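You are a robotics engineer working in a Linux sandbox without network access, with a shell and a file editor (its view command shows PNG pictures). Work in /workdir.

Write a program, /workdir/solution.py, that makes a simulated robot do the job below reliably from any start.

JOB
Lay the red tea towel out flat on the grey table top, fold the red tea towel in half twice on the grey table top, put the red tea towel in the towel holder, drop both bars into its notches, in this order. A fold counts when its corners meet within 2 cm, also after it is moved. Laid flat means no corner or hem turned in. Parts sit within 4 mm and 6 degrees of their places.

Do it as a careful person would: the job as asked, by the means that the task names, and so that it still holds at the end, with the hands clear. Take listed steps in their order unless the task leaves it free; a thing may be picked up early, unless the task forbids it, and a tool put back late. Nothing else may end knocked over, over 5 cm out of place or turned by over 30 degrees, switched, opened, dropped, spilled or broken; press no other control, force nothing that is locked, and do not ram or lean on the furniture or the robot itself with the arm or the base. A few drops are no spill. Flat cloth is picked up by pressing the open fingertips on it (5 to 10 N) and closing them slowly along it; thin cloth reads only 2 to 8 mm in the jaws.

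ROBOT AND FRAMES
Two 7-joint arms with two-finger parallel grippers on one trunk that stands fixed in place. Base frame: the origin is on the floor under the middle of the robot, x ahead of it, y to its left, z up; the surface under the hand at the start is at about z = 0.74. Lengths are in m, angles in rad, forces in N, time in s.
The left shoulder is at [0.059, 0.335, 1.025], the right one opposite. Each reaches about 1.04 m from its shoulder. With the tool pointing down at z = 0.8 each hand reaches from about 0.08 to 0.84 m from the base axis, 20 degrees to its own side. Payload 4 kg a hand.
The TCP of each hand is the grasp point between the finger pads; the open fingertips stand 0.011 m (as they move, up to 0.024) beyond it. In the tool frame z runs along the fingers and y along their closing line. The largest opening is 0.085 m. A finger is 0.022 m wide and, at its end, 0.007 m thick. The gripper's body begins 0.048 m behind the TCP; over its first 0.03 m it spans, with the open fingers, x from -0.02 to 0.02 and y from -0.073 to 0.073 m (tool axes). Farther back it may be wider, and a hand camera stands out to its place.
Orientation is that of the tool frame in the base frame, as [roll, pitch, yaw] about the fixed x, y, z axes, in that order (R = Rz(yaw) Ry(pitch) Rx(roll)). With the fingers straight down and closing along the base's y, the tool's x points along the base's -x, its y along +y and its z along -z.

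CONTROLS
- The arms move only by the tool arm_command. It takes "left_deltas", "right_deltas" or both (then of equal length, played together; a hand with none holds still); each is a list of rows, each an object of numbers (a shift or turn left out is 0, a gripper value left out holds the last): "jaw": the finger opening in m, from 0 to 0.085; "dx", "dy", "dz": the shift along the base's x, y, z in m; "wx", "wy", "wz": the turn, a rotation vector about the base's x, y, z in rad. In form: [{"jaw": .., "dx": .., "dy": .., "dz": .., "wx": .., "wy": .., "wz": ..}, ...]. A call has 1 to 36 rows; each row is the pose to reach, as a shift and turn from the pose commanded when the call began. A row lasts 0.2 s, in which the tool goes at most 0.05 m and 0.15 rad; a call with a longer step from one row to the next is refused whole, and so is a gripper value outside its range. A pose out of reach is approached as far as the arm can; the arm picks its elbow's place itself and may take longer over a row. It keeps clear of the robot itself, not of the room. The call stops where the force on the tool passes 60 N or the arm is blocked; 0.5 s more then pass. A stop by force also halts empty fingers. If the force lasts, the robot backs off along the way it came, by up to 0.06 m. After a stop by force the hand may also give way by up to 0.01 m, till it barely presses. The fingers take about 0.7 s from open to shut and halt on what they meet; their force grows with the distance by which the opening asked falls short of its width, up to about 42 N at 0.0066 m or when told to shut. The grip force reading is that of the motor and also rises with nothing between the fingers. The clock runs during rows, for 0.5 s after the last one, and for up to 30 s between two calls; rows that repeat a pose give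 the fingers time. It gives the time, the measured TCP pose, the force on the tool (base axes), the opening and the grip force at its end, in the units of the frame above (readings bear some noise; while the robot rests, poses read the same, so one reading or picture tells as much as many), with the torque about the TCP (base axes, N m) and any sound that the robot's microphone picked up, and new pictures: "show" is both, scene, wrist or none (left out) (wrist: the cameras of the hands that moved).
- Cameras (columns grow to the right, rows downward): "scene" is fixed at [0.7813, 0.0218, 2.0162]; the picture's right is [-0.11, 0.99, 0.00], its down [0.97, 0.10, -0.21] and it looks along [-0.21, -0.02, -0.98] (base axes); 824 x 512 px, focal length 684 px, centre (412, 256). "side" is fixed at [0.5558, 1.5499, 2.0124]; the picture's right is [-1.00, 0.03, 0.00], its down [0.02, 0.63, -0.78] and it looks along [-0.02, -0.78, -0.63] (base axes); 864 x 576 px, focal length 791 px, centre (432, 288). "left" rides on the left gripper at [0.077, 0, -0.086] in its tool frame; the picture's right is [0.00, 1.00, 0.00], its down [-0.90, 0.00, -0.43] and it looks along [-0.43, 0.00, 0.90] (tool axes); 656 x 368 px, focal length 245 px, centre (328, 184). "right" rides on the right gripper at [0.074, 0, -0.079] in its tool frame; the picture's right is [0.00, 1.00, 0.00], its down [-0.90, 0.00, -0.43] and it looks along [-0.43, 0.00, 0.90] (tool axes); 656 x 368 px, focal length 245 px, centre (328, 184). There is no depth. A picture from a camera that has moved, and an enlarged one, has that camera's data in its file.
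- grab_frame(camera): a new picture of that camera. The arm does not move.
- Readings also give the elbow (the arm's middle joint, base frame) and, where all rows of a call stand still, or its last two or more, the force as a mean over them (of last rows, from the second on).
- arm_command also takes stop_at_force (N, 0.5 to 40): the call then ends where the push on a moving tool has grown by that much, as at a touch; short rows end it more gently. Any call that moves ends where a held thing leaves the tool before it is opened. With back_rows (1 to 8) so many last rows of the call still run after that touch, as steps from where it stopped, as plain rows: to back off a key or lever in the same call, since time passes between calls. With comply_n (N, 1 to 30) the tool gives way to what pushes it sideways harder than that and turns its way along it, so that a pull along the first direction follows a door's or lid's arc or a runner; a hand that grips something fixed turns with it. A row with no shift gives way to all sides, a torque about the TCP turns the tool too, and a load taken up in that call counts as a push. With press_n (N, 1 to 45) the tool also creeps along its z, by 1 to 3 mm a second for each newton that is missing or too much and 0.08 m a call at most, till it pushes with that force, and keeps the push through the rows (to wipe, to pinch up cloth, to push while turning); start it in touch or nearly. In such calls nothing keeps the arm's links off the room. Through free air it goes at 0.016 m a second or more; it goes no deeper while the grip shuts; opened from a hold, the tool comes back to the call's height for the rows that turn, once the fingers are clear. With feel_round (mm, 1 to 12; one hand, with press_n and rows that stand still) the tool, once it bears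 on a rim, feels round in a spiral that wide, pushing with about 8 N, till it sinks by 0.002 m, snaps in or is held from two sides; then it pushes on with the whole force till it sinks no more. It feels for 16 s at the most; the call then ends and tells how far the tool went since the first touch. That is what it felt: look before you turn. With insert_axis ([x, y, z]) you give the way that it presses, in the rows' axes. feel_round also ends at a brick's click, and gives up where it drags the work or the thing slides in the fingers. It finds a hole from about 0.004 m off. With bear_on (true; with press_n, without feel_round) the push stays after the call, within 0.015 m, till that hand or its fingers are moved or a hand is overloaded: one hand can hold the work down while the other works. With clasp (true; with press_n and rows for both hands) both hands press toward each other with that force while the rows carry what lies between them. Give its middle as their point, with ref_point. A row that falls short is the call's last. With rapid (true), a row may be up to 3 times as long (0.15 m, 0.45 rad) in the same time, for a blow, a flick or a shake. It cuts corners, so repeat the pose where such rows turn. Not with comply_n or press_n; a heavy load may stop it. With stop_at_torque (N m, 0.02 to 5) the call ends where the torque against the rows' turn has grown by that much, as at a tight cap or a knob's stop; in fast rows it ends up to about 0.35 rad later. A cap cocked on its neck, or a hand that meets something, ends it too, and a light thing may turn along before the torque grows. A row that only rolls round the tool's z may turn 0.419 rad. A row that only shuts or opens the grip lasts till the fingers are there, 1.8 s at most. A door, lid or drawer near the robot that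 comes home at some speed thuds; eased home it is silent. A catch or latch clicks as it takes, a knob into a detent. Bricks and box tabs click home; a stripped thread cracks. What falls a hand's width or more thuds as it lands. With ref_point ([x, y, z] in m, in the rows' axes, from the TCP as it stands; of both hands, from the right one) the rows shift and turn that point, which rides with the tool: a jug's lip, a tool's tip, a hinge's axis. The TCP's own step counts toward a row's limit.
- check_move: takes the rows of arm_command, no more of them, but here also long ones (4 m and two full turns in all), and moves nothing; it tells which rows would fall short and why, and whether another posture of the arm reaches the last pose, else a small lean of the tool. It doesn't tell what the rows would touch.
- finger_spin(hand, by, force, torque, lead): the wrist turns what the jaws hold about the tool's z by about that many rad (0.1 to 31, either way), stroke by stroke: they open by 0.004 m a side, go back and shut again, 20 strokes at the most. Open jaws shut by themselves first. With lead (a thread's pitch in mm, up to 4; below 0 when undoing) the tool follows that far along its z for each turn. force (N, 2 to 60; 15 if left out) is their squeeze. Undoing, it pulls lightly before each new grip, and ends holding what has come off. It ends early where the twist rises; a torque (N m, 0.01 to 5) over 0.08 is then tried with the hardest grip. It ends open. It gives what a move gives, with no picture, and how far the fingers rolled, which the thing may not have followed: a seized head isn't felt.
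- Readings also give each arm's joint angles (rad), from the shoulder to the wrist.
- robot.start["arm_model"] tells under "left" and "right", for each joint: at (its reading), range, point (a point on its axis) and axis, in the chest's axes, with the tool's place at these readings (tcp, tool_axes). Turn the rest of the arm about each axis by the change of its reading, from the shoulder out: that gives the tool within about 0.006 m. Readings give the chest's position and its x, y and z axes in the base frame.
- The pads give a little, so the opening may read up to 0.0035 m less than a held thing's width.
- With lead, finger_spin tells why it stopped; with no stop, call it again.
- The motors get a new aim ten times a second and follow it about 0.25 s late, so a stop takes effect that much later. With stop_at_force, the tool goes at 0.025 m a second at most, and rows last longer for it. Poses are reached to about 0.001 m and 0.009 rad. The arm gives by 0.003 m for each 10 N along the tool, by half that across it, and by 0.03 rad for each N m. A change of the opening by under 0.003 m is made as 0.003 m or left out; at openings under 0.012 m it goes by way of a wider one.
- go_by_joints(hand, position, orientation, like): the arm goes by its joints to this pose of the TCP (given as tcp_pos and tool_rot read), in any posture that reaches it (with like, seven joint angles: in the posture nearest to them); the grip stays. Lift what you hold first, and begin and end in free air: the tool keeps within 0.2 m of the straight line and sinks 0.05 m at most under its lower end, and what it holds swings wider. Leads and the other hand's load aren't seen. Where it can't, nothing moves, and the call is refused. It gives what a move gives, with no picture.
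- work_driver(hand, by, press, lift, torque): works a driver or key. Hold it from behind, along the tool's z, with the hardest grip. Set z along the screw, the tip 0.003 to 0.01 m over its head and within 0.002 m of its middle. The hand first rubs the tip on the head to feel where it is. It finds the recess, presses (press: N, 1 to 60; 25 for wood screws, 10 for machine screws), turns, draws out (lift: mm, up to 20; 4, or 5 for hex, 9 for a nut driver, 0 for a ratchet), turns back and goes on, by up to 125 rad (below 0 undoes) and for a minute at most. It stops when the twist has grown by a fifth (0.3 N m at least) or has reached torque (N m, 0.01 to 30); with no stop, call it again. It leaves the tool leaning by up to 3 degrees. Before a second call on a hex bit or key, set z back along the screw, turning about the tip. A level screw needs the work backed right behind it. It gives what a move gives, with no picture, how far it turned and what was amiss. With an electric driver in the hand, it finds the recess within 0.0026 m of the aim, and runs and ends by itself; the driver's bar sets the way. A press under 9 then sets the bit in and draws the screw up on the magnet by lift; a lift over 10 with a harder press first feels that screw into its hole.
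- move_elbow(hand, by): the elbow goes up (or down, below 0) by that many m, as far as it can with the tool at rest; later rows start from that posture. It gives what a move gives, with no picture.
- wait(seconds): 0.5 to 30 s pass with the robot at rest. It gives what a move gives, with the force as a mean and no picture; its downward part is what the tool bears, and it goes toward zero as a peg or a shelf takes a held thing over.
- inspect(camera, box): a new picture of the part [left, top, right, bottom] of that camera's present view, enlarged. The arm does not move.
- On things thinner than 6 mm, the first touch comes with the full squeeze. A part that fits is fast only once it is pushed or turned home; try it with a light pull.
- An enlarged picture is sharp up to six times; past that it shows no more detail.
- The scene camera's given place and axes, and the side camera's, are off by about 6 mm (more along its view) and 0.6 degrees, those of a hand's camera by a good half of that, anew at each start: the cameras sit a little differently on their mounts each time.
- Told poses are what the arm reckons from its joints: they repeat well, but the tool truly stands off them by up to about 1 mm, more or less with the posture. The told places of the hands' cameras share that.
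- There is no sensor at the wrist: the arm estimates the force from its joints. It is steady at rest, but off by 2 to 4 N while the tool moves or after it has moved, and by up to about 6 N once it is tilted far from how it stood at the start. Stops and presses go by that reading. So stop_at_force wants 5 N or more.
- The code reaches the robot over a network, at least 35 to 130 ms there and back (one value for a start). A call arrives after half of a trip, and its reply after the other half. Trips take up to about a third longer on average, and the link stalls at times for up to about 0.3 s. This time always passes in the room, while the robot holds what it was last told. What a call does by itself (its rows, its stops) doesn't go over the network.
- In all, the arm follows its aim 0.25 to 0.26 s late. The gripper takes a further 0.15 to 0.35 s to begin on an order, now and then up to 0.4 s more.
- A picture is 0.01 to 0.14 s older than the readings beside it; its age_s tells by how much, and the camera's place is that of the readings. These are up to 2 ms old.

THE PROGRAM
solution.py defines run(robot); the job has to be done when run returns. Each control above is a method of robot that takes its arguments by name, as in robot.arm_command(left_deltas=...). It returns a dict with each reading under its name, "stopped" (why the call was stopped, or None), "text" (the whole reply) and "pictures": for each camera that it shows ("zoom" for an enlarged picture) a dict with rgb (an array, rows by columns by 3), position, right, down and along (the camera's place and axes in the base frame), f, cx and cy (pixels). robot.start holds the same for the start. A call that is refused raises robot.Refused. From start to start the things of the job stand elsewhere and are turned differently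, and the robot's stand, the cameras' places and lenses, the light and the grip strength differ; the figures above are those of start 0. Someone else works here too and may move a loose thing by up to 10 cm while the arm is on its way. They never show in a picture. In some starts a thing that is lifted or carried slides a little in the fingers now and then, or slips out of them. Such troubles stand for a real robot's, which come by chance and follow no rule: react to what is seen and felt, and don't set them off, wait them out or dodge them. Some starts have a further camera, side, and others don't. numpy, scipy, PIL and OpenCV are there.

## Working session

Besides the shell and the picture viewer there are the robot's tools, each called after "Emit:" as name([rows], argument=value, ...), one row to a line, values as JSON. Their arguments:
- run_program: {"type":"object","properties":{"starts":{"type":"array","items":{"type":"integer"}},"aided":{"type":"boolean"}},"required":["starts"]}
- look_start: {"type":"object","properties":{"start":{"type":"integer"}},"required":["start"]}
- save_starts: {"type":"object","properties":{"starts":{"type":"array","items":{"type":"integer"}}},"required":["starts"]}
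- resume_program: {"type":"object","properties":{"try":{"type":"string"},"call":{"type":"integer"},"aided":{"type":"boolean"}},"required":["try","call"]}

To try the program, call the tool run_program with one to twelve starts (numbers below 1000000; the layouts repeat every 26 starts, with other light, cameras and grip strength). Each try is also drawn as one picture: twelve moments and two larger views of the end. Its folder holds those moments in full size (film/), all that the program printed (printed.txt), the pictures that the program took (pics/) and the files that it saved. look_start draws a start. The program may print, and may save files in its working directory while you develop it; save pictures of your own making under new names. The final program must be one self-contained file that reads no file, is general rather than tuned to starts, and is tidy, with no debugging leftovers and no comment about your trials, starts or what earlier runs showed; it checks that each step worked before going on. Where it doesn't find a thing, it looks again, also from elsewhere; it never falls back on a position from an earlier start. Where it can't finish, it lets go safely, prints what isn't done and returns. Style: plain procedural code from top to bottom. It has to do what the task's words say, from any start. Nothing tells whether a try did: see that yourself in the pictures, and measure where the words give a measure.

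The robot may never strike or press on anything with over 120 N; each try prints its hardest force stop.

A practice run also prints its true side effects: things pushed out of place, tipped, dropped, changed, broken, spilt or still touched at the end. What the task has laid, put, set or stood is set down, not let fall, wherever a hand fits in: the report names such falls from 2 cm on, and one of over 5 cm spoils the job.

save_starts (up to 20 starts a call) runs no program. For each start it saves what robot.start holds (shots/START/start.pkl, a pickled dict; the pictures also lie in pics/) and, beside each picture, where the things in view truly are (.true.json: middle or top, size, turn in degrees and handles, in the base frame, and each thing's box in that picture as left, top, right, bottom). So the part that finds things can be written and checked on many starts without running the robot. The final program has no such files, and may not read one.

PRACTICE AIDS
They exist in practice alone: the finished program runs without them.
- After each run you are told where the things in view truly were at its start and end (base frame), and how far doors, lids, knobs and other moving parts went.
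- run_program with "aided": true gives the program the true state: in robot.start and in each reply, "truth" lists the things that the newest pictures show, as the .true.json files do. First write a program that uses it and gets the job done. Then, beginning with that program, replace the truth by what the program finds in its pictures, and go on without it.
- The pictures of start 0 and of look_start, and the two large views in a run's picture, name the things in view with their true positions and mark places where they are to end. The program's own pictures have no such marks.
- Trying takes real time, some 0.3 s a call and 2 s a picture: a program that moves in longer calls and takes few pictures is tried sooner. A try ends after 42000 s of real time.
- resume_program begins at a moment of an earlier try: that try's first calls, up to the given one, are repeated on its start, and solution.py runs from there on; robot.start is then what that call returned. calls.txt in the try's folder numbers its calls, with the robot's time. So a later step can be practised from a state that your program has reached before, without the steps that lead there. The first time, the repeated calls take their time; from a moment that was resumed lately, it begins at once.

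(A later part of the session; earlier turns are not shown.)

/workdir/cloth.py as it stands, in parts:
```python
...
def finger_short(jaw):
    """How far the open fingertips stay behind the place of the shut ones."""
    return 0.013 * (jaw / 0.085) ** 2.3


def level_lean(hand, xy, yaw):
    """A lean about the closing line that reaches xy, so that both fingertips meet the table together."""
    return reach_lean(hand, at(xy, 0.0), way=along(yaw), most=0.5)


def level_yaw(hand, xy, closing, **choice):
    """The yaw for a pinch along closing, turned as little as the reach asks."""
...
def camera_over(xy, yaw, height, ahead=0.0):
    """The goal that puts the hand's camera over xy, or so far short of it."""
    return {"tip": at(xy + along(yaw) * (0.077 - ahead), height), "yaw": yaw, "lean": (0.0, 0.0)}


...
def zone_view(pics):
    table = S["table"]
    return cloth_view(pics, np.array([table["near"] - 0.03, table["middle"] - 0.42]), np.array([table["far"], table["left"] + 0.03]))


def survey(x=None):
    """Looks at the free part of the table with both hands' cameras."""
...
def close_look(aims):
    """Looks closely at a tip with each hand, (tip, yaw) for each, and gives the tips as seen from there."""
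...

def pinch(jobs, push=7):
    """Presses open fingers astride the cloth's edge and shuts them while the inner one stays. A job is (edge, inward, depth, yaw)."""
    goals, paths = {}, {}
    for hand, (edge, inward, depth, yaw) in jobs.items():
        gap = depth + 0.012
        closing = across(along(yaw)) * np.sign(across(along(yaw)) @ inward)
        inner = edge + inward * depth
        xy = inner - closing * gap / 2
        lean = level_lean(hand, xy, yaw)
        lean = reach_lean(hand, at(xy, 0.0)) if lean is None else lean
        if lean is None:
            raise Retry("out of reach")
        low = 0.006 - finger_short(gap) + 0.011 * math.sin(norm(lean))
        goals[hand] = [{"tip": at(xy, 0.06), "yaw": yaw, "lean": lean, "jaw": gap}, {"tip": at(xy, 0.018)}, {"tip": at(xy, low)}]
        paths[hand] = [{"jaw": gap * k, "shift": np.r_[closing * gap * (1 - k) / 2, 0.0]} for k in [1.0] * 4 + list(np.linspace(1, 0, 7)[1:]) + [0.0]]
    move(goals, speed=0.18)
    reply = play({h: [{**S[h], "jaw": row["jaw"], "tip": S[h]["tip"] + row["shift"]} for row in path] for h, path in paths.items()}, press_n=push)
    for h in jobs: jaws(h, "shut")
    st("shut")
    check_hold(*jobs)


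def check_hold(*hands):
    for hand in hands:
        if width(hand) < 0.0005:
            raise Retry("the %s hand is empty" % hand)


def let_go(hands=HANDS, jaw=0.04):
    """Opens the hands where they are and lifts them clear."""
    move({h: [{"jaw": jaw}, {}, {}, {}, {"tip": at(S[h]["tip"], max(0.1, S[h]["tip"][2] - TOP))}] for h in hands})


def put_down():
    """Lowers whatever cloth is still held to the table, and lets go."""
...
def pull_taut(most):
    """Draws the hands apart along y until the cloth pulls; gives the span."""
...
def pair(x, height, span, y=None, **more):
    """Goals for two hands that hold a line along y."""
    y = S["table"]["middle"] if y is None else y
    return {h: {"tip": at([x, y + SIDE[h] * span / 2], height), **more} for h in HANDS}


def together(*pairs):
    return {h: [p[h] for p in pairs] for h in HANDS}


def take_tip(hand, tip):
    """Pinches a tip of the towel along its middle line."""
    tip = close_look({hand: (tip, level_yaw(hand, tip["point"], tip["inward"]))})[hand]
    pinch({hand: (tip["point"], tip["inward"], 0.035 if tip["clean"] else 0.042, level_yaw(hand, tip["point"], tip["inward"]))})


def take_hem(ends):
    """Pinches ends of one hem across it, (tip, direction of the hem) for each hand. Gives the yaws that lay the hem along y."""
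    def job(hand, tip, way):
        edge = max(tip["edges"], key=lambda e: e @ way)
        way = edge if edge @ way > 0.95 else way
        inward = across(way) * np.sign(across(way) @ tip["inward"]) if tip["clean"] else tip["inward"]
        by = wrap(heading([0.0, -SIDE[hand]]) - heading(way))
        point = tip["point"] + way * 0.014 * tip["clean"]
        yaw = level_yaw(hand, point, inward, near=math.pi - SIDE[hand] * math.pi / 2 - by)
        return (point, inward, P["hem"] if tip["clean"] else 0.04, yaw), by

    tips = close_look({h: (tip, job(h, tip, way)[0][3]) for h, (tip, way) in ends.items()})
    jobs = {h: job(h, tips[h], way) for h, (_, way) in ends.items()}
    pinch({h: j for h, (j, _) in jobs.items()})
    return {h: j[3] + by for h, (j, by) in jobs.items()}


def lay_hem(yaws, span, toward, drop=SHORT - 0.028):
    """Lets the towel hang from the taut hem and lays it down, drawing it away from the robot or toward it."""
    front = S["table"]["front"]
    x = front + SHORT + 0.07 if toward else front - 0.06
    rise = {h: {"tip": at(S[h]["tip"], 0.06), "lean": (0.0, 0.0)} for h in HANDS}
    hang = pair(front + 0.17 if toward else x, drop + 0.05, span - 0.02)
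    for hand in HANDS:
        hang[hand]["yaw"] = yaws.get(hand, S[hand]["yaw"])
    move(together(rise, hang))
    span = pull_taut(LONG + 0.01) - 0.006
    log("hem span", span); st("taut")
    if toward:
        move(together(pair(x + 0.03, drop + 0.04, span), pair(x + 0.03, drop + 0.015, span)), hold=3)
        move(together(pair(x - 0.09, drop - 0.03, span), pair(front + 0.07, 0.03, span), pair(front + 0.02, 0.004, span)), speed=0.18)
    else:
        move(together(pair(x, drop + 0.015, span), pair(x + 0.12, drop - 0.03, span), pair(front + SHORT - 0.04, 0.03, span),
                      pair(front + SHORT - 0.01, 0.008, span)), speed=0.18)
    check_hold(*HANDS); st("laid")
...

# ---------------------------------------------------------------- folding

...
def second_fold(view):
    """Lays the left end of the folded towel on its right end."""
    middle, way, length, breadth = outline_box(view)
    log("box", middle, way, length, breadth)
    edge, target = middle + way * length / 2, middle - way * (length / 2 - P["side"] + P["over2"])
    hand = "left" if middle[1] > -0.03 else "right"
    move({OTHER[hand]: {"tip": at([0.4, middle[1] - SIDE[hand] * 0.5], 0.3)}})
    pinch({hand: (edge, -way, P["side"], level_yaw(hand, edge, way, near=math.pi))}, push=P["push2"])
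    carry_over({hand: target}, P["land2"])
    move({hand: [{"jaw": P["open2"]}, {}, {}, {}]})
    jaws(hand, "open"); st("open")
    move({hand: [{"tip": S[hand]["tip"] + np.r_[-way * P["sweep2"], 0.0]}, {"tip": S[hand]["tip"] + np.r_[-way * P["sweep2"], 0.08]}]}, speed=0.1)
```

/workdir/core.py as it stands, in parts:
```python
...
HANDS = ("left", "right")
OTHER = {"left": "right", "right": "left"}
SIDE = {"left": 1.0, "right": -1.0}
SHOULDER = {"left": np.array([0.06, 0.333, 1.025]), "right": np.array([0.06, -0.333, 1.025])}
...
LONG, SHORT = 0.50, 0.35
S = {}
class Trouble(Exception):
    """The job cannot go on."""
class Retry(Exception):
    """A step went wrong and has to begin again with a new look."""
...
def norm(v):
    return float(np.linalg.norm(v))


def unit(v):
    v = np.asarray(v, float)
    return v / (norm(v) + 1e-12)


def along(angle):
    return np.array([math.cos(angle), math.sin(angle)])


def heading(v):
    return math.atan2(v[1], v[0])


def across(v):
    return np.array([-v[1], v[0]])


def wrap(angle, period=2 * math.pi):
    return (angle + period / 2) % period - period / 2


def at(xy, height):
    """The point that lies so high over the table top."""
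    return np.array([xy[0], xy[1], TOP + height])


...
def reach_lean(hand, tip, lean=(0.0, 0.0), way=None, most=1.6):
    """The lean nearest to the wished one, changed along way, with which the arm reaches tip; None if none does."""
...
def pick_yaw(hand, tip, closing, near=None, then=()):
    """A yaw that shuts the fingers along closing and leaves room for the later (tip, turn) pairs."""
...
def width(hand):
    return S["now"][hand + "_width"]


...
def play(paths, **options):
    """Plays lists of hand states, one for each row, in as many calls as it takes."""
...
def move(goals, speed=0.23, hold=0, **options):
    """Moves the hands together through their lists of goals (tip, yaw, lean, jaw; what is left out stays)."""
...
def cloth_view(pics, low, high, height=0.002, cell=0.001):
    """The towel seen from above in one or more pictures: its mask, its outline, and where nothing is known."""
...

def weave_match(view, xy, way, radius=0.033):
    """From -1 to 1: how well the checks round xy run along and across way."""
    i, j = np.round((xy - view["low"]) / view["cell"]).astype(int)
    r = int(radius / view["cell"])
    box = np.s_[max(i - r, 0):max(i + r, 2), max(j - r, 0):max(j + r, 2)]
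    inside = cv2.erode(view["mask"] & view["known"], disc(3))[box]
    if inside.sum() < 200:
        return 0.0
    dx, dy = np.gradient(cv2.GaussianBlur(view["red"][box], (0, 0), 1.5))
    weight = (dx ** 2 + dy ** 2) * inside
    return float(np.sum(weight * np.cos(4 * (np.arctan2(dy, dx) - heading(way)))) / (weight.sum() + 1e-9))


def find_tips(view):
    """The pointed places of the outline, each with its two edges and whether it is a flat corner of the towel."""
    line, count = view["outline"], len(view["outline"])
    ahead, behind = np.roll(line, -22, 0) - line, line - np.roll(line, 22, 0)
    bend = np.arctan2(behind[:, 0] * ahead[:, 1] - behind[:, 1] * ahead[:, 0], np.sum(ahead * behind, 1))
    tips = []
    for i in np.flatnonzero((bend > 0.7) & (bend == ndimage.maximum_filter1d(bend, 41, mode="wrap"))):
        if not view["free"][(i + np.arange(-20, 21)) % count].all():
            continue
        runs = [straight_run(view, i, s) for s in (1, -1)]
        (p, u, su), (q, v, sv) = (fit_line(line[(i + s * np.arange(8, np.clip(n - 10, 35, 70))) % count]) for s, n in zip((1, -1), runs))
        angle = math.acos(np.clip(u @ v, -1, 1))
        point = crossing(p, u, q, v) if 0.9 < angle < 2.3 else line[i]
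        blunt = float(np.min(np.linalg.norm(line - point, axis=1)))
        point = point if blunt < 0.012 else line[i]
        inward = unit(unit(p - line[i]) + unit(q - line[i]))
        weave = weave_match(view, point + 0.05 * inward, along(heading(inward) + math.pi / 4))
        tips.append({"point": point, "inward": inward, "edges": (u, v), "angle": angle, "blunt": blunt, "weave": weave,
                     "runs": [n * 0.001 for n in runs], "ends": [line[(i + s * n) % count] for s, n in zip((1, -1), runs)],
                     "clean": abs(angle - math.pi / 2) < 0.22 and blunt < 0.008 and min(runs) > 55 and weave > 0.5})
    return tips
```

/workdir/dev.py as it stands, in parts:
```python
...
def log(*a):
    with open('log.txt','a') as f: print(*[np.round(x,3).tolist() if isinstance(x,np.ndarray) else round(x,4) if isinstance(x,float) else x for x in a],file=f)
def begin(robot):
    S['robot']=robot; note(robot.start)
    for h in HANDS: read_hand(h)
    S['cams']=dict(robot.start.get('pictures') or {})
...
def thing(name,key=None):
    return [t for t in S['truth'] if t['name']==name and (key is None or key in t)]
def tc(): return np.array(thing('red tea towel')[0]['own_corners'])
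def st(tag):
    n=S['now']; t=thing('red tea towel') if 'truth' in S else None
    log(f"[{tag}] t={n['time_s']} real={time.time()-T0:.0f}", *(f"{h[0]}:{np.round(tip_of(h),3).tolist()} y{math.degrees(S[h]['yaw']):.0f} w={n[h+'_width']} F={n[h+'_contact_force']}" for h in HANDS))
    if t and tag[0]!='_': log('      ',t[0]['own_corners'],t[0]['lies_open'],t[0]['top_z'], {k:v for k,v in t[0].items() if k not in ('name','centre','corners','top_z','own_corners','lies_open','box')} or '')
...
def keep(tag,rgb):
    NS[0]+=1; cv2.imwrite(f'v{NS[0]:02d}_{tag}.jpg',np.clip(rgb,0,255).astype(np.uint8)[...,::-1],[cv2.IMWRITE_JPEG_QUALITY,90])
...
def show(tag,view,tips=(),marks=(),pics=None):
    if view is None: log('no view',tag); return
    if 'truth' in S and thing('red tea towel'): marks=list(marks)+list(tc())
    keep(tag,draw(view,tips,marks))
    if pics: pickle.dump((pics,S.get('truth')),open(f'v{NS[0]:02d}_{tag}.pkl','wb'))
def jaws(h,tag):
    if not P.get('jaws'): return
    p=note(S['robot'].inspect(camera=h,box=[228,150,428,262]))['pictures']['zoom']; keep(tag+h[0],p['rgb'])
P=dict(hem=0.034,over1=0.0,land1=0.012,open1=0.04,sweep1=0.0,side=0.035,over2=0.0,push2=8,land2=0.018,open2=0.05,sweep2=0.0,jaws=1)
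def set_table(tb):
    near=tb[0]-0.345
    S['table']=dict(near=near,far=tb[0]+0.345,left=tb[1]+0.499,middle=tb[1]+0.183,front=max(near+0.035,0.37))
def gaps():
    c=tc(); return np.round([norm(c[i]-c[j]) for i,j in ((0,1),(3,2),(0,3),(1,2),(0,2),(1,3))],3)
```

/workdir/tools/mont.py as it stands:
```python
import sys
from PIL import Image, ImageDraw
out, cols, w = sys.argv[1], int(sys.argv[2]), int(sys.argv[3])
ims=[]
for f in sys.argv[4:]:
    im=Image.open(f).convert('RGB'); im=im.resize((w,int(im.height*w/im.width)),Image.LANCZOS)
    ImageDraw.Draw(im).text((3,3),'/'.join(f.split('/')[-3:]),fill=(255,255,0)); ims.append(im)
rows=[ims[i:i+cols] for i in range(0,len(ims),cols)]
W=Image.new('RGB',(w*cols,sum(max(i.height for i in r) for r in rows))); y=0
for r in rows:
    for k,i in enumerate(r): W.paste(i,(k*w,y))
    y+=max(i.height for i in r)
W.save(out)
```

Emit:
resume_program(try="008_start11", call=51, aided=true)

```text
start 11: the program ran to its end; ended at 159 s after 23 calls; force stops 0; side effects: none; picture: runs/010_start11/film.png
truly, at the start (base frame, m): red tea towel middle [0.568, -0.104, 0.767], its own corners [[0.526, -0.025, 0.742], [0.468, -0.141, 0.744], [0.629, -0.243, 0.741], [0.663, 0.013, 0.741]], 20% lying open; grey table top top [0.678, -0.324, 0.74], turned -90.0 degrees; towel holder top [0.618, -0.624, 0.748], turned -90.0 degrees; dark wooden bar middle [0.376, -0.602, 0.751], turned 172.0 degrees; dark wooden bar middle [0.454, -0.64, 0.751], turned -178.0 degrees; towel holder middle [0.618, -0.624, 0.77], turned -90.0 degrees
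truly, at the end (base frame, m): red tea towel middle [0.629, -0.149, 0.743], its own corners [[0.701, -0.399, 0.745], [0.701, -0.399, 0.758], [0.729, 0.084, 0.75], [0.721, 0.095, 0.744]], 49% lying open; grey table top top [0.678, -0.324, 0.74], turned -90.0 degrees; towel holder top [0.618, -0.624, 0.748], turned -90.0 degrees; dark wooden bar middle [0.376, -0.602, 0.751], turned 172.0 degrees; dark wooden bar middle [0.454, -0.64, 0.751], turned -178.0 degrees; towel holder middle [0.618, -0.624, 0.77], turned -90.0 degrees; scrap dish middle [0.443, 0.284, 0.751], turned -90.0 degrees; leaflet middle [0.847, 0.424, 0.873], turned -90.0 degrees; ribbed cover nut middle [0.568, 0.424, 0.852], turned -90.0 degrees; tap handle middle [0.529, 0.424, 0.892], turned -90.0 degrees
```

```bash
cd /workdir; cat runs/010_start11/log.txt | cut -c1-300; python3 tools/mont.py /tmp/m1.png 4 420 runs/010_start11/v*.jpg
```

```text
[start] t=125.6 real=2 l:[0.619, 0.011, 1.11] y90 w=0.06 F=[-1.5, -2.9, 0.3] r:[0.619, -0.293, 1.11] y270 w=0.0604 F=[-0.1, -1.1, -0.1]
       [[0.698, -0.399, 0.751], [0.686, -0.399, 0.761], [0.719, 0.085, 0.757], [0.719, 0.096, 0.745]] 0.48 0.761 
[pressed] t=132.6 real=28 l:[0.727, 0.072, 0.743] y90 w=0.0 F=[-4.2, 0.2, 9.0] r:[0.699, -0.385, 0.742] y270 w=0.0 F=[-0.2, -1.8, 7.2]
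       [[0.702, -0.399, 0.74], [0.71, -0.398, 0.746], [0.733, 0.082, 0.74], [0.722, 0.095, 0.741]] 0.49 0.757 
[ironed] t=134.3 real=39 l:[0.721, 0.074, 0.783] y90 w=0.0 F=[1.0, -1.2, -0.7] r:[0.697, -0.385, 0.787] y270 w=0.0 F=[-0.2, -1.0, 0.2]
       [[0.701, -0.399, 0.745], [0.701, -0.399, 0.758], [0.729, 0.084, 0.75], [0.72, 0.096, 0.744]] 0.49 0.759 
[waited] t=139.0 real=47 l:[0.721, 0.074, 0.783] y90 w=0.0 F=[1.0, -1.1, -0.7] r:[0.697, -0.385, 0.786] y270 w=0.0 F=[-0.2, -0.8, 0.4]
       [[0.701, -0.399, 0.745], [0.701, -0.399, 0.758], [0.729, 0.084, 0.75], [0.72, 0.096, 0.744]] 0.49 0.759 
[pressed] t=147.7 real=99 l:[0.726, 0.072, 0.743] y90 w=0.0 F=[-2.8, -1.0, 8.1] r:[0.699, -0.385, 0.742] y270 w=0.0 F=[-1.7, -1.5, 8.0]
       [[0.702, -0.399, 0.74], [0.709, -0.398, 0.746], [0.733, 0.083, 0.741], [0.722, 0.095, 0.741]] 0.49 0.757 
[ironed] t=149.4 real=109 l:[0.722, 0.073, 0.785] y90 w=0.0 F=[-0.5, -1.1, -0.7] r:[0.697, -0.385, 0.784] y270 w=0.0 F=[0.6, -1.9, 0.7]
       [[0.701, -0.399, 0.745], [0.701, -0.399, 0.758], [0.729, 0.084, 0.75], [0.721, 0.095, 0.744]] 0.49 0.759 
[waited] t=154.1 real=117 l:[0.722, 0.073, 0.785] y90 w=0.0 F=[-0.6, -1.1, -0.8] r:[0.697, -0.385, 0.784] y270 w=0.0 F=[0.6, -1.8, 0.6]
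       [[0.701, -0.399, 0.745], [0.701, -0.399, 0.758], [0.729, 0.084, 0.75], [0.721, 0.095, 0.744]] 0.49 0.759 
```

View /tmp/m1.png

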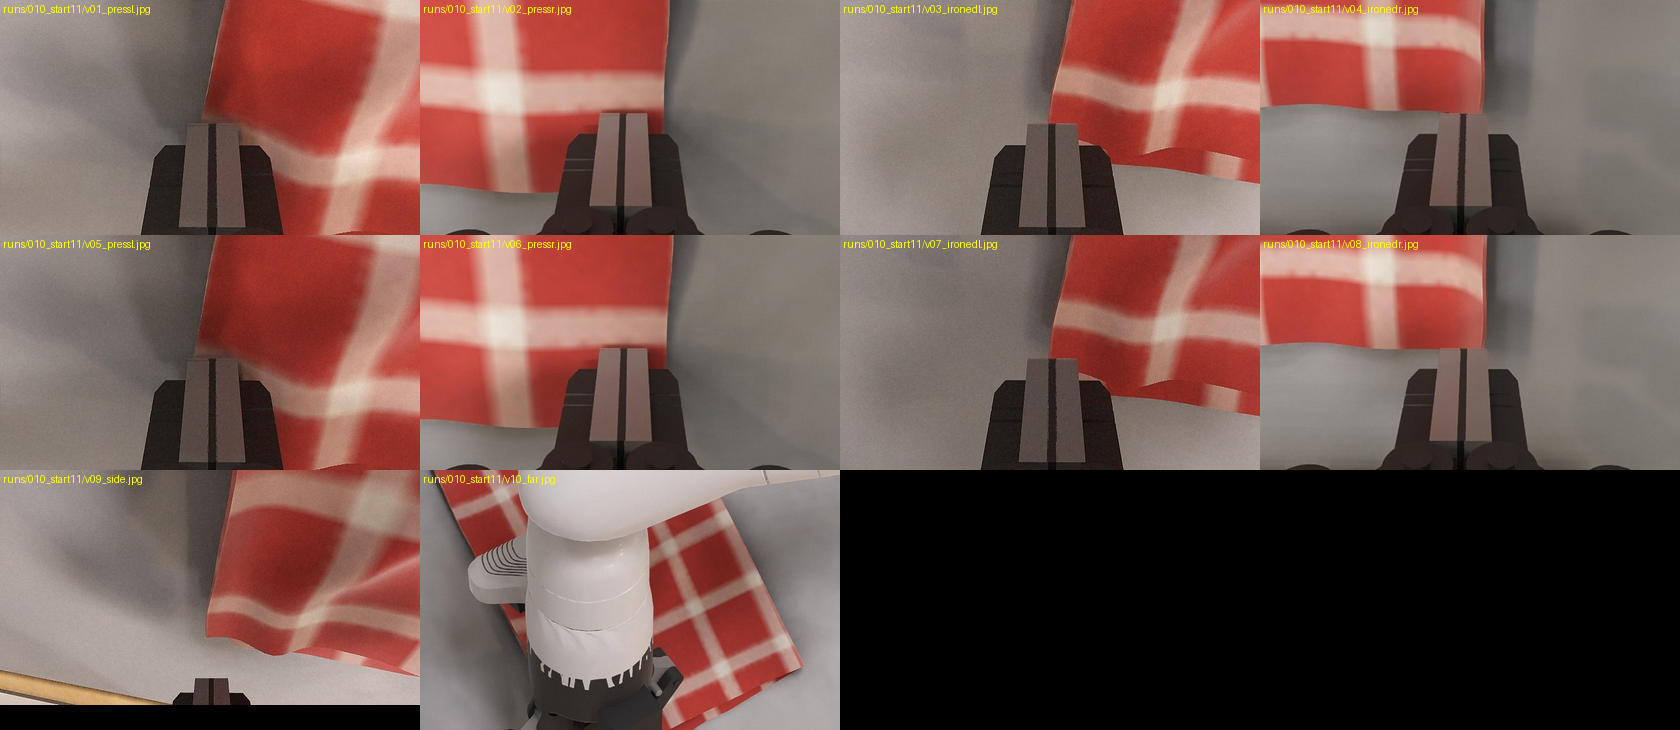

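```bash
cd /workdir
python3 - <<'EOF'
s=open('cloth.py').read()
a=s.index('def pinch('); b=s.index('def check_hold')
s=s[:a]+'''def pinch(jobs, push=7, outer=-0.012):
    """Presses open fingers down, the outer one so far inside the cloth's edge, and shuts them. A job is (edge, inward, depth, yaw)."""
    goals, paths = {}, {}
    for hand, (edge, inward, depth, yaw) in jobs.items():
        gap = depth - outer
        closing = across(along(yaw)) * np.sign(across(along(yaw)) @ inward)
        xy = edge + inward * depth - closing * gap / 2
        lean = level_lean(hand, xy, yaw)
        lean = reach_lean(hand, at(xy, 0.0)) if lean is None else lean
        if lean is None:
            raise Retry("out of reach")
        low = 0.007 - finger_short(gap) + 0.011 * math.sin(norm(lean))
        goals[hand] = [{"tip": at(xy, 0.06), "yaw": yaw, "lean": lean, "jaw": gap}, {"tip": at(xy, 0.018)}, {"tip": at(xy, low)}]
        paths[hand] = [{"jaw": gap * k, "shift": np.r_[closing * gap * (1 - k) / 2, 0.0]} for k in [1.0] * 5 + list(np.linspace(1, 0, 8)[1:]) + [0.0]]
    move(goals, speed=0.18)
    reply = play({h: [{**S[h], "jaw": row["jaw"], "tip": S[h]["tip"] + row["shift"]} for row in path] for h, path in paths.items()}, press_n=push)
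    for h in jobs: jaws(h, "shut")
    st("shut")
    check_hold(*jobs)


'''+s[b:]
s=s.replace('push=P["push2"])','push=P["push2"], outer=P["outer2"])')
s=s.replace('''    move({OTHER[hand]: {"tip": at([0.4, middle[1] - SIDE[hand] * 0.5], 0.3)}})
''','''    move({OTHER[hand]: {"tip": at([0.4, middle[1] - SIDE[hand] * 0.45], 0.3)}})
''')
s=s.replace('''    move({hand: [{"tip": S[hand]["tip"] + np.r_[-way * P["sweep2"], 0.0]}, {"tip": S[hand]["tip"] + np.r_[-way * P["sweep2"], 0.08]}]}, speed=0.1)
''','''    move({hand: [{"tip": S[hand]["tip"] + np.r_[-way * P["sweep2"], 0.0]}, {"tip": S[hand]["tip"] + np.r_[-way * P["sweep2"], 0.08]}]}, speed=0.1)
    return hand
''')
open('cloth.py','w').write(s)
EOF
cat > solution.py <<'EOF'
for f in ('core','cloth','dev'): exec(open(f'/workdir/{f}.py').read())
def oblique(h,xy,tag):
    r=move({h:{'tip':at(xy+[0.0,-0.02],0.12),'yaw':math.pi*(1.25),'jaw':0.07}},show='wrist'); keep(tag,r['pictures'][h]['rgb'])
def run(robot):
    begin(robot); st('start'); set_table([0.678,-0.324])
    P.update(side=0.04,outer2=0.008,push2=8,land2=0.016,open2=0.04,sweep2=0.075)
    view=survey(0.62)
    h=second_fold(view)
    oblique(h,tc()[0,:2],'obl'); st('swept'); log(gaps())
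    view=survey(0.62); log(gaps())
EOF
```

```text
(no output)
```

Emit:
resume_program(try="008_start11", call=51, aided=true)

```text
start 11: the program ran to its end; ended at 151 s after 12 calls; force stops 0; side effects: none; picture: runs/011_start11/film.png
truly, at the start (base frame, m): red tea towel middle [0.568, -0.104, 0.767], its own corners [[0.526, -0.025, 0.742], [0.468, -0.141, 0.744], [0.629, -0.243, 0.741], [0.663, 0.013, 0.741]], 20% lying open; grey table top top [0.678, -0.324, 0.74], turned -90.0 degrees; towel holder top [0.618, -0.624, 0.748], turned -90.0 degrees; dark wooden bar middle [0.376, -0.602, 0.751], turned 172.0 degrees; dark wooden bar middle [0.454, -0.64, 0.751], turned -178.0 degrees; towel holder middle [0.618, -0.624, 0.77], turned -90.0 degrees
truly, at the end (base frame, m): red tea towel middle [0.622, -0.287, 0.744], its own corners [[0.704, -0.41, 0.742], [0.71, -0.41, 0.752], [0.704, -0.404, 0.748], [0.625, -0.289, 0.749]], 25% lying open; grey table top top [0.678, -0.324, 0.74], turned -90.0 degrees; towel holder top [0.618, -0.631, 0.748], turned -90.0 degrees; dark wooden bar middle [0.376, -0.602, 0.751], turned 172.0 degrees; dark wooden bar middle [0.454, -0.64, 0.751], turned -178.0 degrees
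```

```bash
cd /workdir; cat runs/011_start11/log.txt | cut -c1-300; python3 tools/mont.py /tmp/m1.png 3 560 runs/011_start11/v0[2-9]*.jpg
```

```text
[start] t=125.6 real=2 l:[0.619, 0.011, 1.11] y90 w=0.06 F=[-1.5, -2.9, 0.3] r:[0.619, -0.293, 1.11] y270 w=0.0604 F=[-0.1, -1.1, -0.1]
       [[0.698, -0.399, 0.751], [0.686, -0.399, 0.761], [0.719, 0.085, 0.757], [0.719, 0.096, 0.745]] 0.48 0.761 
[survey] t=126.5 real=4 l:[0.621, 0.011, 1.11] y90 w=0.06 F=[-1.9, -2.2, 0.5] r:[0.621, -0.294, 1.11] y270 w=0.0604 F=[-0.2, -1.6, -0.1]
       [[0.698, -0.399, 0.751], [0.686, -0.399, 0.761], [0.719, 0.085, 0.757], [0.719, 0.096, 0.745]] 0.48 0.761 
box [0.623, -0.147] [0.049, 0.999] 0.5018 0.174
[shut] t=137.5 real=35 l:[0.401, 0.302, 1.041] y90 w=0.06 F=[-1.6, -1.3, 0.1] r:[0.634, 0.067, 0.742] y177 w=0.0084 F=[-0.8, 3.1, 8.4]
       [[0.697, -0.395, 0.751], [0.685, -0.395, 0.762], [0.714, 0.094, 0.757], [0.708, 0.101, 0.743]] 0.47 0.763 
[over] t=142.5 real=69 l:[0.401, 0.302, 1.041] y90 w=0.06 F=[-2.0, -1.4, 0.5] r:[0.611, -0.362, 0.75] y177 w=0.0044 F=[-0.9, -0.7, 2.8]
       [[0.7, -0.399, 0.747], [0.693, -0.399, 0.761], [0.646, -0.309, 0.784], [0.635, -0.277, 0.748]] 0.25 0.794 
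[open] t=144.4 real=85 l:[0.401, 0.302, 1.041] y90 w=0.06 F=[-2.0, -1.4, 0.5] r:[0.611, -0.363, 0.75] y177 w=0.0404 F=[-0.6, -0.8, 1.0]
       [[0.7, -0.399, 0.746], [0.693, -0.399, 0.761], [0.648, -0.299, 0.78], [0.632, -0.27, 0.748]] 0.25 0.78 
[swept] t=148.8 real=101 l:[0.401, 0.302, 1.041] y90 w=0.06 F=[-1.8, -1.1, 0.7] r:[0.704, -0.43, 0.86] y225 w=0.0704 F=[0.0, -1.8, 1.2]
       [[0.704, -0.41, 0.742], [0.71, -0.41, 0.752], [0.704, -0.404, 0.748], [0.625, -0.289, 0.749]] 0.25 0.77 
[0.012, 0.14, 0.145, 0.009, 0.008, 0.148]
[survey] t=151.2 real=105 l:[0.619, 0.01, 1.108] y90 w=0.06 F=[-1.9, -0.2, 0.2] r:[0.62, -0.293, 1.11] y270 w=0.0604 F=[-0.6, -0.6, 0.4]
       [[0.704, -0.41, 0.742], [0.71, -0.41, 0.752], [0.704, -0.404, 0.748], [0.625, -0.289, 0.749]] 0.25 0.77 
[0.012, 0.14, 0.145, 0.009, 0.008, 0.148]
```

View /tmp/m1.png

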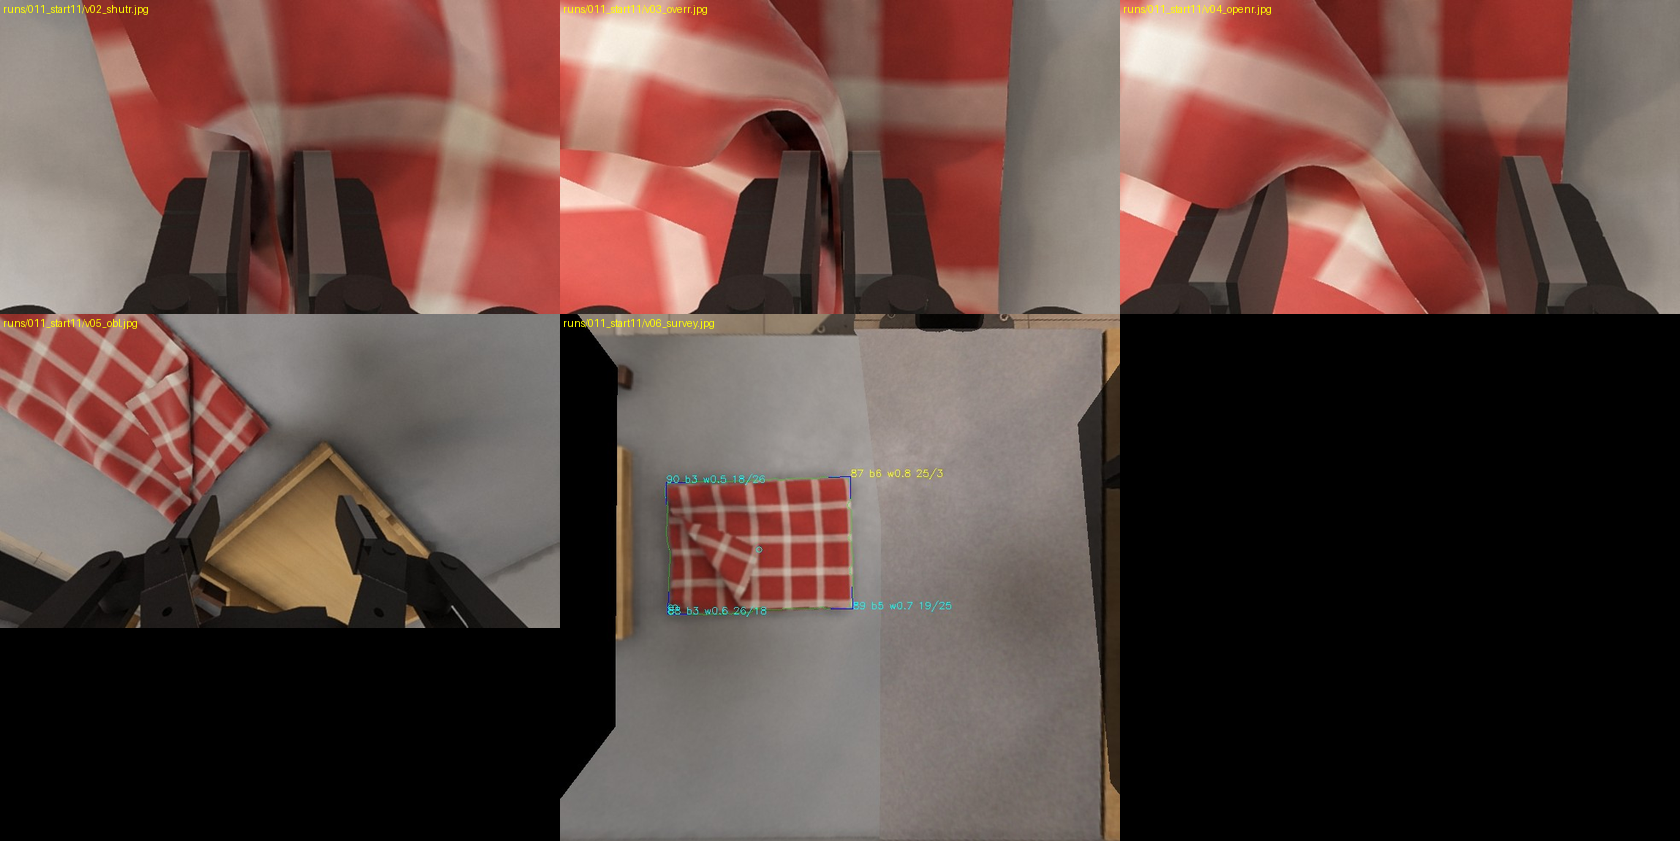

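```bash
cd /workdir
python3 - <<'EOF'
import json,glob
for s in range(20):
    T={}
    for f in glob.glob(f'shots/{s}/pics/*.true.json'):
        for t in json.load(open(f))['things']:
            T.setdefault(t['name'],[]); 
            if t not in T[t['name']]: T[t['name']].append(t)
    tb=T['grey table top'][0]['top']; c=T['red tea towel'][0]
    print(s,tb[:2],'mid',round(tb[1]+0.183,3),'towel',c['centre'][:2],c['lies_open'],'side' if glob.glob(f'shots/{s}/pics/*side.png') else '')
EOF
```

```text
0 [0.578, 0.026] mid 0.209 towel [0.424, 0.136] 0.2 side
1 [0.678, -0.424] mid -0.241 towel [0.559, -0.349] 0.22 side
2 [0.678, -0.374] mid -0.191 towel [0.565, -0.261] 0.18 side
3 [0.678, -0.424] mid -0.241 towel [0.623, -0.325] 0.16 side
4 [0.578, -0.374] mid -0.191 towel [0.515, -0.192] 0.2 side
5 [0.678, 0.026] mid 0.209 towel [0.52, 0.228] 0.17 side
6 [0.778, 0.026] mid 0.209 towel [0.636, 0.251] 0.21 side
7 [0.578, -0.174] mid 0.009 towel [0.447, -0.008] 0.21 side
8 [0.578, -0.174] mid 0.009 towel [0.452, -0.046] 0.19 side
9 [0.728, -0.324] mid -0.141 towel [0.598, -0.181] 0.18 side
10 [0.728, -0.024] mid 0.159 towel [0.669, 0.098] 0.21 side
11 [0.678, -0.324] mid -0.141 towel [0.568, -0.104] 0.2 side
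12 [0.678, 0.026] mid 0.209 towel [0.566, 0.148] 0.23 side
13 [0.628, -0.024] mid 0.159 towel [0.476, 0.128] 0.19 side
14 [0.728, -0.024] mid 0.159 towel [0.596, 0.083] 0.18 side
15 [0.678, -0.074] mid 0.109 towel [0.553, 0.109] 0.2 side
16 [0.678, 0.026] mid 0.209 towel [0.606, 0.187] 0.18 side
17 [0.578, -0.274] mid -0.091 towel [0.435, -0.152] 0.2 side
18 [0.778, 0.026] mid 0.209 towel [0.668, 0.224] 0.2 side
19 [0.678, 0.026] mid 0.209 towel [0.535, 0.221] 0.17 side
```

```bash
cd /workdir; python3 - <<'EOF'
s=open('cloth.py').read()
a=s.index('def take_tip('); b=s.index('# ---------------------------------------------------------------- folding')
s=s[:a]+'''def take_tip(hand, tip):
    """Pinches a tip of the towel along its middle line."""
    tip = close_look({hand: (tip, level_yaw(hand, tip["point"], tip["inward"]))})[hand]
    pinch({hand: (tip["point"], tip["inward"], 0.038 if tip["clean"] else 0.042, level_yaw(hand, tip["point"], tip["inward"]))})


def take_ends(ends):
    """Pinches both ends of a hem, (tip, direction of the hem) for each hand. Gives the yaws that lay the hem along y."""
    def job(hand, tip, way):
        hem, side = sorted(tip["edges"], key=lambda e: -e @ way)
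        point, inward = (tip["point"] + 0.011 * side, hem) if tip["clean"] else (tip["point"], unit(tip["inward"] + 0.5 * way))
        by = wrap(heading([0.0, -SIDE[hand]]) - heading(way))
        return (point, inward, 0.034 if tip["clean"] else 0.042, level_yaw(hand, point, inward, near=math.pi - by)), by

    tips = close_look({h: (tip, job(h, tip, way)[0][3]) for h, (tip, way) in ends.items()})
    jobs = {h: job(h, tips[h], way) for h, (_, way) in ends.items()}
    pinch({h: j for h, (j, _) in jobs.items()})
    return {h: j[3] + by for h, (j, by) in jobs.items()}


def lay_hem(yaws, toward):
    """Lets the towel hang from the taut hem and lays it down, drawing it away from the robot or toward it."""
    front = S["table"]["front"]
    way, end = (-1.0, front + 0.005) if toward else (1.0, front + SHORT - 0.005)
    span = min(norm(S["left"]["tip"] - S["right"]["tip"]), LONG - 0.06) - 0.015
    rise = {h: {"tip": at(S[h]["tip"], 0.06)} for h in HANDS}
    hang = pair(front + 0.17, 0.39, span, lean=(0.0, 0.0))
    for hand in HANDS:
        hang[hand]["yaw"] = yaws[hand]
    move(together(rise, hang))
    span = pull_taut(LONG) - 0.005
    log("hem span", span); st("taut")
    move(pair(end - way * 0.44, 0.37, span), speed=0.18, hold=3)
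    move(together(pair(end - way * 0.29, 0.3, span), pair(end - way * 0.03, 0.035, span), pair(end, 0.02, span), pair(end, 0.007, span)), speed=0.18)
    check_hold(*HANDS); st("laid")
    let_go()


def spread_by_gravity(view, tips):
    """Hangs the towel from one tip, takes the corner that hung lowest, and lays out the line between the two."""
    table = S["table"]
    front, middle = table["front"], table["middle"]
    tip = max(tips, key=lambda t: 0.3 * t["clean"] + t["plain"] - t["bulk"] + 4 * norm(t["point"] - view["middle"]))
    first = min(HANDS, key=lambda h: norm(tip["point"] - SHOULDER[h][:2]))
    second, side = OTHER[first], SIDE[first]
    move({second: {"tip": at([front + 0.08, -side * max(-side * tip["point"][1] + 0.3, -side * middle + 0.25)], 0.3)}})
    take_tip(first, tip)
    spot = np.array([front + 0.15, middle - side * 0.13])
    outward = unit(spot - SHOULDER[first][:2])
    move({first: [{"tip": at(S[first]["tip"], 0.15), "lean": (0.0, 0.0)}, {"tip": at(spot, 0.65), "yaw": heading(outward) + math.pi, "lean": outward}],
          second: {"tip": at([front + 0.08, middle - side * 0.38], 0.3)}}, hold=2)
    check_hold(first); st("hang")
    yaw = S[second]["yaw"]
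    reply = move({first: [{"tip": at(spot, 0.61)}, {"tip": at(spot + [0.0, side * 0.16], 0.54)},
                          {"tip": at(spot + [0.0, side * 0.42], 0.3), "yaw": math.pi, "lean": (0.0, 0.0)}],
                  second: [{}, {}, camera_over(spot + [0.0, side * 0.1], yaw, 0.33, 0.08)]}, show="wrist")
    check_hold(first); st("strip")
    view = zone_view([reply["pictures"][second]])
    tips = find_tips(view) if view else []
    show("strip", view, tips, pics=[reply["pictures"][second]])
    if not tips:
        raise Retry("no free end")
    take_tip(second, max(tips, key=lambda t: norm(t["point"] - S[first]["tip"][:2])))
    hang = pair(front - 0.02, 0.33, 0.4, lean=(0.0, 0.0))
    hang[second]["yaw"] = pick_yaw(second, hang[second]["tip"], [0.0, 1.0])
    move({first: [{}, hang[first]], second: [{"tip": at(S[second]["tip"], 0.08)}, hang[second]]})
    span = pull_taut(0.6) - 0.008
    log("diagonal span", span); st("taut")
    move(together(pair(front - 0.05, 0.3, span), pair(front + 0.08, 0.23, span), pair(front + 0.28, 0.03, span), pair(front + 0.3, 0.012, span)), speed=0.2)
    check_hold(*HANDS); st("two peaks")
    let_go()


def long_hem(tips, avoid=None):
    """The two ends of a long hem that runs straight from a flat corner, as {hand: (tip, direction)}; None if there is none."""
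    best = None
    for tip in tips:
        for end, run in zip(tip["ends"], tip["runs"]) if tip["clean"] else ():
            way = unit(end - tip["point"])
            others = [t for t in tips if 0.4 < (t["point"] - tip["point"]) @ way < LONG + 0.03 and abs((t["point"] - tip["point"]) @ across(way)) < 0.06]
            if others and run > 0.12:
                other = max(others, key=lambda t: (t["point"] - tip["point"]) @ way + t["clean"])
            elif run > 0.4:
                other = {"point": end, "inward": unit(tip["inward"] - 2 * way * (tip["inward"] @ way)), "edges": (-way, -way), "clean": False}
            else:
                continue
            way = unit(other["point"] - tip["point"])
            middle = (tip["point"] + other["point"]) / 2
            score = norm(other["point"] - tip["point"]) + 0.2 * run + 0.3 * other["clean"] + (0.5 * abs(middle[0] - avoid) if avoid else 0.0)
            if abs(way[1]) > 0.45 and (best is None or score > best[0]):
                best = (score, sorted([(tip, way), (other, -way)], key=lambda e: -e[0]["point"][1]))
    return dict(zip(HANDS, best[1])) if best else None


def flat_corners(view, tips):
    """The four corners in turn if the towel lies flat at its full size, else None."""
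    corners = [t for t in tips if t["clean"]]
    if len(corners) != 4 or len(tips) != 4:
        return None
    points = np.array([t["point"] for t in corners])
    sides = np.sort(np.linalg.norm(points - np.roll(points, 1, 0), axis=1))
    log("sides", sides, "area", view["area"])
    full = sides[0] > SHORT - 0.012 and sides[2] > LONG - 0.014 and view["area"] > 0.96 * LONG * SHORT
    return corners if full else None


def lay_flat():
    """Works on the towel until it lies flat with its long hems along y; gives its corners."""
    held = None
    for _ in range(P["rounds"]):
        try:
            view = survey()
            tips = find_tips(view)
            corners = flat_corners(view, tips)
            if corners:
                return corners
            ends = long_hem(tips, held)
            if ends:
                toward = view["middle"][0] > np.mean([t["point"][0] for t, _ in ends.values()])
                log("hem", toward, [(t["point"].round(3).tolist(), t["clean"]) for t, _ in ends.values()])
                lay_hem(take_ends(ends), toward)
                held = S["left"]["tip"][0]
            else:
                held = None
                spread_by_gravity(view, tips)
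        except Retry as why:
            log("again:", why)
            put_down()
    survey()
    raise Trouble("the towel does not lie flat")


'''+s[b:]
s=s.replace('''    check_hold(*jobs)


def check_hold(*hands):
    for hand in hands:
        if width(hand) < 0.0005:''','''    check_hold(*jobs, least=0.0015)


def check_hold(*hands, least=0.0005):
    for hand in hands:
        if width(hand) < least:''')
open('cloth.py','w').write(s)
s=open('core.py').read()
s=s.replace('''def weave_match(view, xy, way, radius=0.033):
    """From -1 to 1: how well the checks round xy run along and across way."""''','''def weave_match(view, xy, way, radius=0.033):
    """How the checks round xy run: the size of the number tells how plainly, its real part how well along and across way."""''')
s=s.replace('''    if inside.sum() < 200:
        return 0.0''','''    if inside.sum() < 200:
        return 0j''')
s=s.replace('''return float(np.sum(weight * np.cos(4 * (np.arctan2(dy, dx) - heading(way)))) / (weight.sum() + 1e-9))''','''return np.sum(weight * np.exp(4j * (np.arctan2(dy, dx) - heading(way)))) / (weight.sum() + 1e-9)''')
s=s.replace('''        tips.append({"point": point, "inward": inward, "edges": (u, v), "angle": angle, "blunt": blunt, "weave": weave,''','''        around = point + 0.08 * along(np.linspace(0.0, 2 * math.pi, 72, endpoint=False)).T
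        bulk = 4 * np.mean(ndimage.map_coordinates(view["mask"], ((around - view["low"]) / view["cell"]).T, order=0))
        tips.append({"point": point, "inward": inward, "edges": (u, v), "angle": angle, "blunt": blunt, "weave": weave.real, "plain": abs(weave), "bulk": bulk,''')
s=s.replace('and weave > 0.5})','and weave.real > 0.45})')
open('core.py','w').write(s)
s=open('dev.py').read()
s=s.replace('jaws=1)','jaws=0,rounds=4)')
open('dev.py','w').write(s)
EOF
cat > /tmp/t.py <<'EOF'
import os; os.chdir('/tmp')
for f in ('core','cloth','dev'): exec(open(f'/workdir/{f}.py').read())
import glob
for s in (3,5,7,9,11,18):
    pics,truth=pickle.load(open(f'/workdir/runs/005_start{s}/v01_survey.pkl','rb')); S['truth']=truth
    c=tc()[:,:2]; m=c.mean(0)
    v=cloth_view(pics,m-0.3,m+0.3); tips=find_tips(v)
    print(s)
    for t in tips:
        d=np.linalg.norm(c-t['point'],axis=1)
        print('  ',t['point'].round(3),'corner',d.argmin(),d.min().round(3),'clean',t['clean'],'plain %.2f bulk %.2f dist %.3f'%(t['plain'],t['bulk'],norm(t['point']-v['middle'])),'score %.2f'%(0.3*t['clean']+t['plain']-t['bulk']+4*norm(t['point']-v['middle'])))
    f=glob.glob(f'/workdir/runs/005_start{s}/v*_peaks.pkl')
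    if f:
        pics,truth=pickle.load(open(f[0],'rb')); S['truth']=truth; c=tc()[:,:2]; m=c.mean(0)
        v=cloth_view(pics,m-0.4,m+0.4); tips=find_tips(v); e=long_hem(tips)
        print('  peaks',c.round(3).tolist(),e and [(t['point'].round(3),t['clean']) for t,_ in e.values()])
EOF
python3 /tmp/t.py
```

```text
Traceback (most recent call last):
  File "/tmp/t.py", line 7, in <module>
    v=cloth_view(pics,m-0.3,m+0.3); tips=find_tips(v)
                                         ~~~~~~~~~^^^
  File "<string>", line 361, in find_tips
  File "<string>", line 40, in along
TypeError: only length-1 arrays can be converted to Python scalars
```

```bash
cd /workdir; sed -i 's/    return np.array(\[math.cos(angle), math.sin(angle)\])/    return np.array([np.cos(angle), np.sin(angle)])/' core.py; python3 /tmp/t.py
```

```text
3
   [ 0.502 -0.316] corner 1 0.034 clean False plain 0.54 bulk 1.17 dist 0.131 score -0.10
   [ 0.553 -0.37 ] corner 1 0.049 clean False plain 0.09 bulk 1.78 dist 0.091 score -1.32
   [ 0.621 -0.236] corner 0 0.004 clean False plain 0.20 bulk 1.44 dist 0.091 score -0.88
   [ 0.496 -0.25 ] corner 1 0.084 clean True plain 0.71 bulk 0.83 dist 0.156 score 0.80
  peaks [[0.457, -0.509], [0.704, -0.472], [0.513, -0.469], [0.608, -0.366]] None
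5
   [0.386 0.199] corner 1 0.054 clean False plain 0.55 bulk 0.72 dist 0.155 score 0.45
   [0.511 0.136] corner 2 0.051 clean False plain 0.16 bulk 1.50 dist 0.095 score -0.96
   [0.621 0.144] corner 2 0.125 clean False plain 0.28 bulk 1.17 dist 0.118 score -0.41
   [0.646 0.341] corner 3 0.005 clean False plain 0.36 bulk 0.67 dist 0.157 score 0.32
   [0.496 0.297] corner 0 0.012 clean False plain 0.10 bulk 1.72 dist 0.082 score -1.30
   [0.386 0.253] corner 1 0.075 clean False plain 0.59 bulk 0.78 dist 0.155 score 0.43
  peaks [[0.452, 0.095], [0.711, -0.056], [0.618, 0.272], [0.677, 0.384]] None
7
   [ 0.308 -0.025] corner 1 0.044 clean False plain 0.22 bulk 0.83 dist 0.163 score 0.03
   [ 0.504 -0.134] corner 2 0.109 clean False plain 0.07 bulk 1.22 dist 0.121 score -0.67
   [0.403 0.079] corner 0 0.003 clean False plain 0.23 bulk 1.17 dist 0.117 score -0.47
   [0.324 0.016] corner 1 0.052 clean False plain 0.20 bulk 1.17 dist 0.150 score -0.37
  peaks [[0.757, -0.116], [0.736, 0.17], [0.511, -0.084], [0.693, -0.209]] None
9
   [ 0.553 -0.265] corner 2 0.078 clean False plain 0.38 bulk 1.61 dist 0.102 score -0.82
   [ 0.676 -0.28 ] corner 2 0.105 clean False plain 0.18 bulk 1.22 dist 0.112 score -0.59
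   [ 0.594 -0.123] corner 0 0.062 clean False plain 0.13 bulk 2.06 dist 0.066 score -1.66
   [ 0.541 -0.103] corner 0 0.006 clean False plain 0.11 bulk 1.17 dist 0.111 score -0.62
   [ 0.458 -0.177] corner 1 0.025 clean False plain 0.51 bulk 0.89 dist 0.158 score 0.25
  peaks [[0.661, -0.047], [0.762, -0.313], [0.626, -0.084], [0.759, 0.105]] None
11
   [ 0.438 -0.144] corner 1 0.03 clean False plain 0.29 bulk 0.78 dist 0.163 score 0.17
   [ 0.631 -0.245] corner 2 0.002 clean True plain 0.60 bulk 0.94 dist 0.137 score 0.50
   [0.661 0.016] corner 3 0.003 clean False plain 0.20 bulk 0.72 dist 0.143 score 0.05
   [0.635 0.02 ] corner 3 0.029 clean False plain 0.44 bulk 0.67 dist 0.137 score 0.32
   [ 0.521 -0.035] corner 0 0.011 clean False plain 0.29 bulk 1.50 dist 0.109 score -0.77
   [ 0.436 -0.083] corner 1 0.066 clean False plain 0.25 bulk 0.89 dist 0.164 score 0.02
  peaks [[0.485, -0.287], [0.731, -0.41], [0.595, -0.092], [0.733, 0.1]] None
18
   [0.556 0.194] corner 1 0.008 clean False plain 0.22 bulk 1.61 dist 0.109 score -0.96
   [0.607 0.084] corner 2 0.009 clean True plain 0.59 bulk 0.94 dist 0.136 score 0.49
   [0.751 0.321] corner 3 0.003 clean False plain 0.24 bulk 0.67 dist 0.144 score 0.14
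   [0.558 0.3  ] corner 0 0.08 clean False plain 0.27 bulk 1.28 dist 0.142 score -0.45
   [0.524 0.228] corner 1 0.049 clean False plain 0.28 bulk 0.89 dist 0.141 score -0.05
  peaks [[0.685, 0.127], [0.542, 0.28], [0.825, 0.487], [0.642, 0.524]] None
```

```bash
cd /workdir; sed -i 's/t\["plain"\] - t\["bulk"\] + 4 \* norm(t\["point"\] - view\["middle"\]))/t["plain"] - t["bulk"] + 4 * norm(t["point"] - view["middle"]) + 2 * t["point"][0])/' cloth.py; grep -n 'bulk' cloth.py
cat > solution.py <<'EOF'
for f in ('core','cloth','dev'): exec(open(f'/workdir/{f}.py').read())
def run(robot):
    begin(robot); st('start'); set_table(thing('grey table top')[0]['top'])
    try: lay_flat(); log('FLAT')
    except Trouble as e: log(e)
EOF
```

```text
176:    tip = max(tips, key=lambda t: 0.3 * t["clean"] + t["plain"] - t["bulk"] + 4 * norm(t["point"] - view["middle"]) + 2 * t["point"][0])
```

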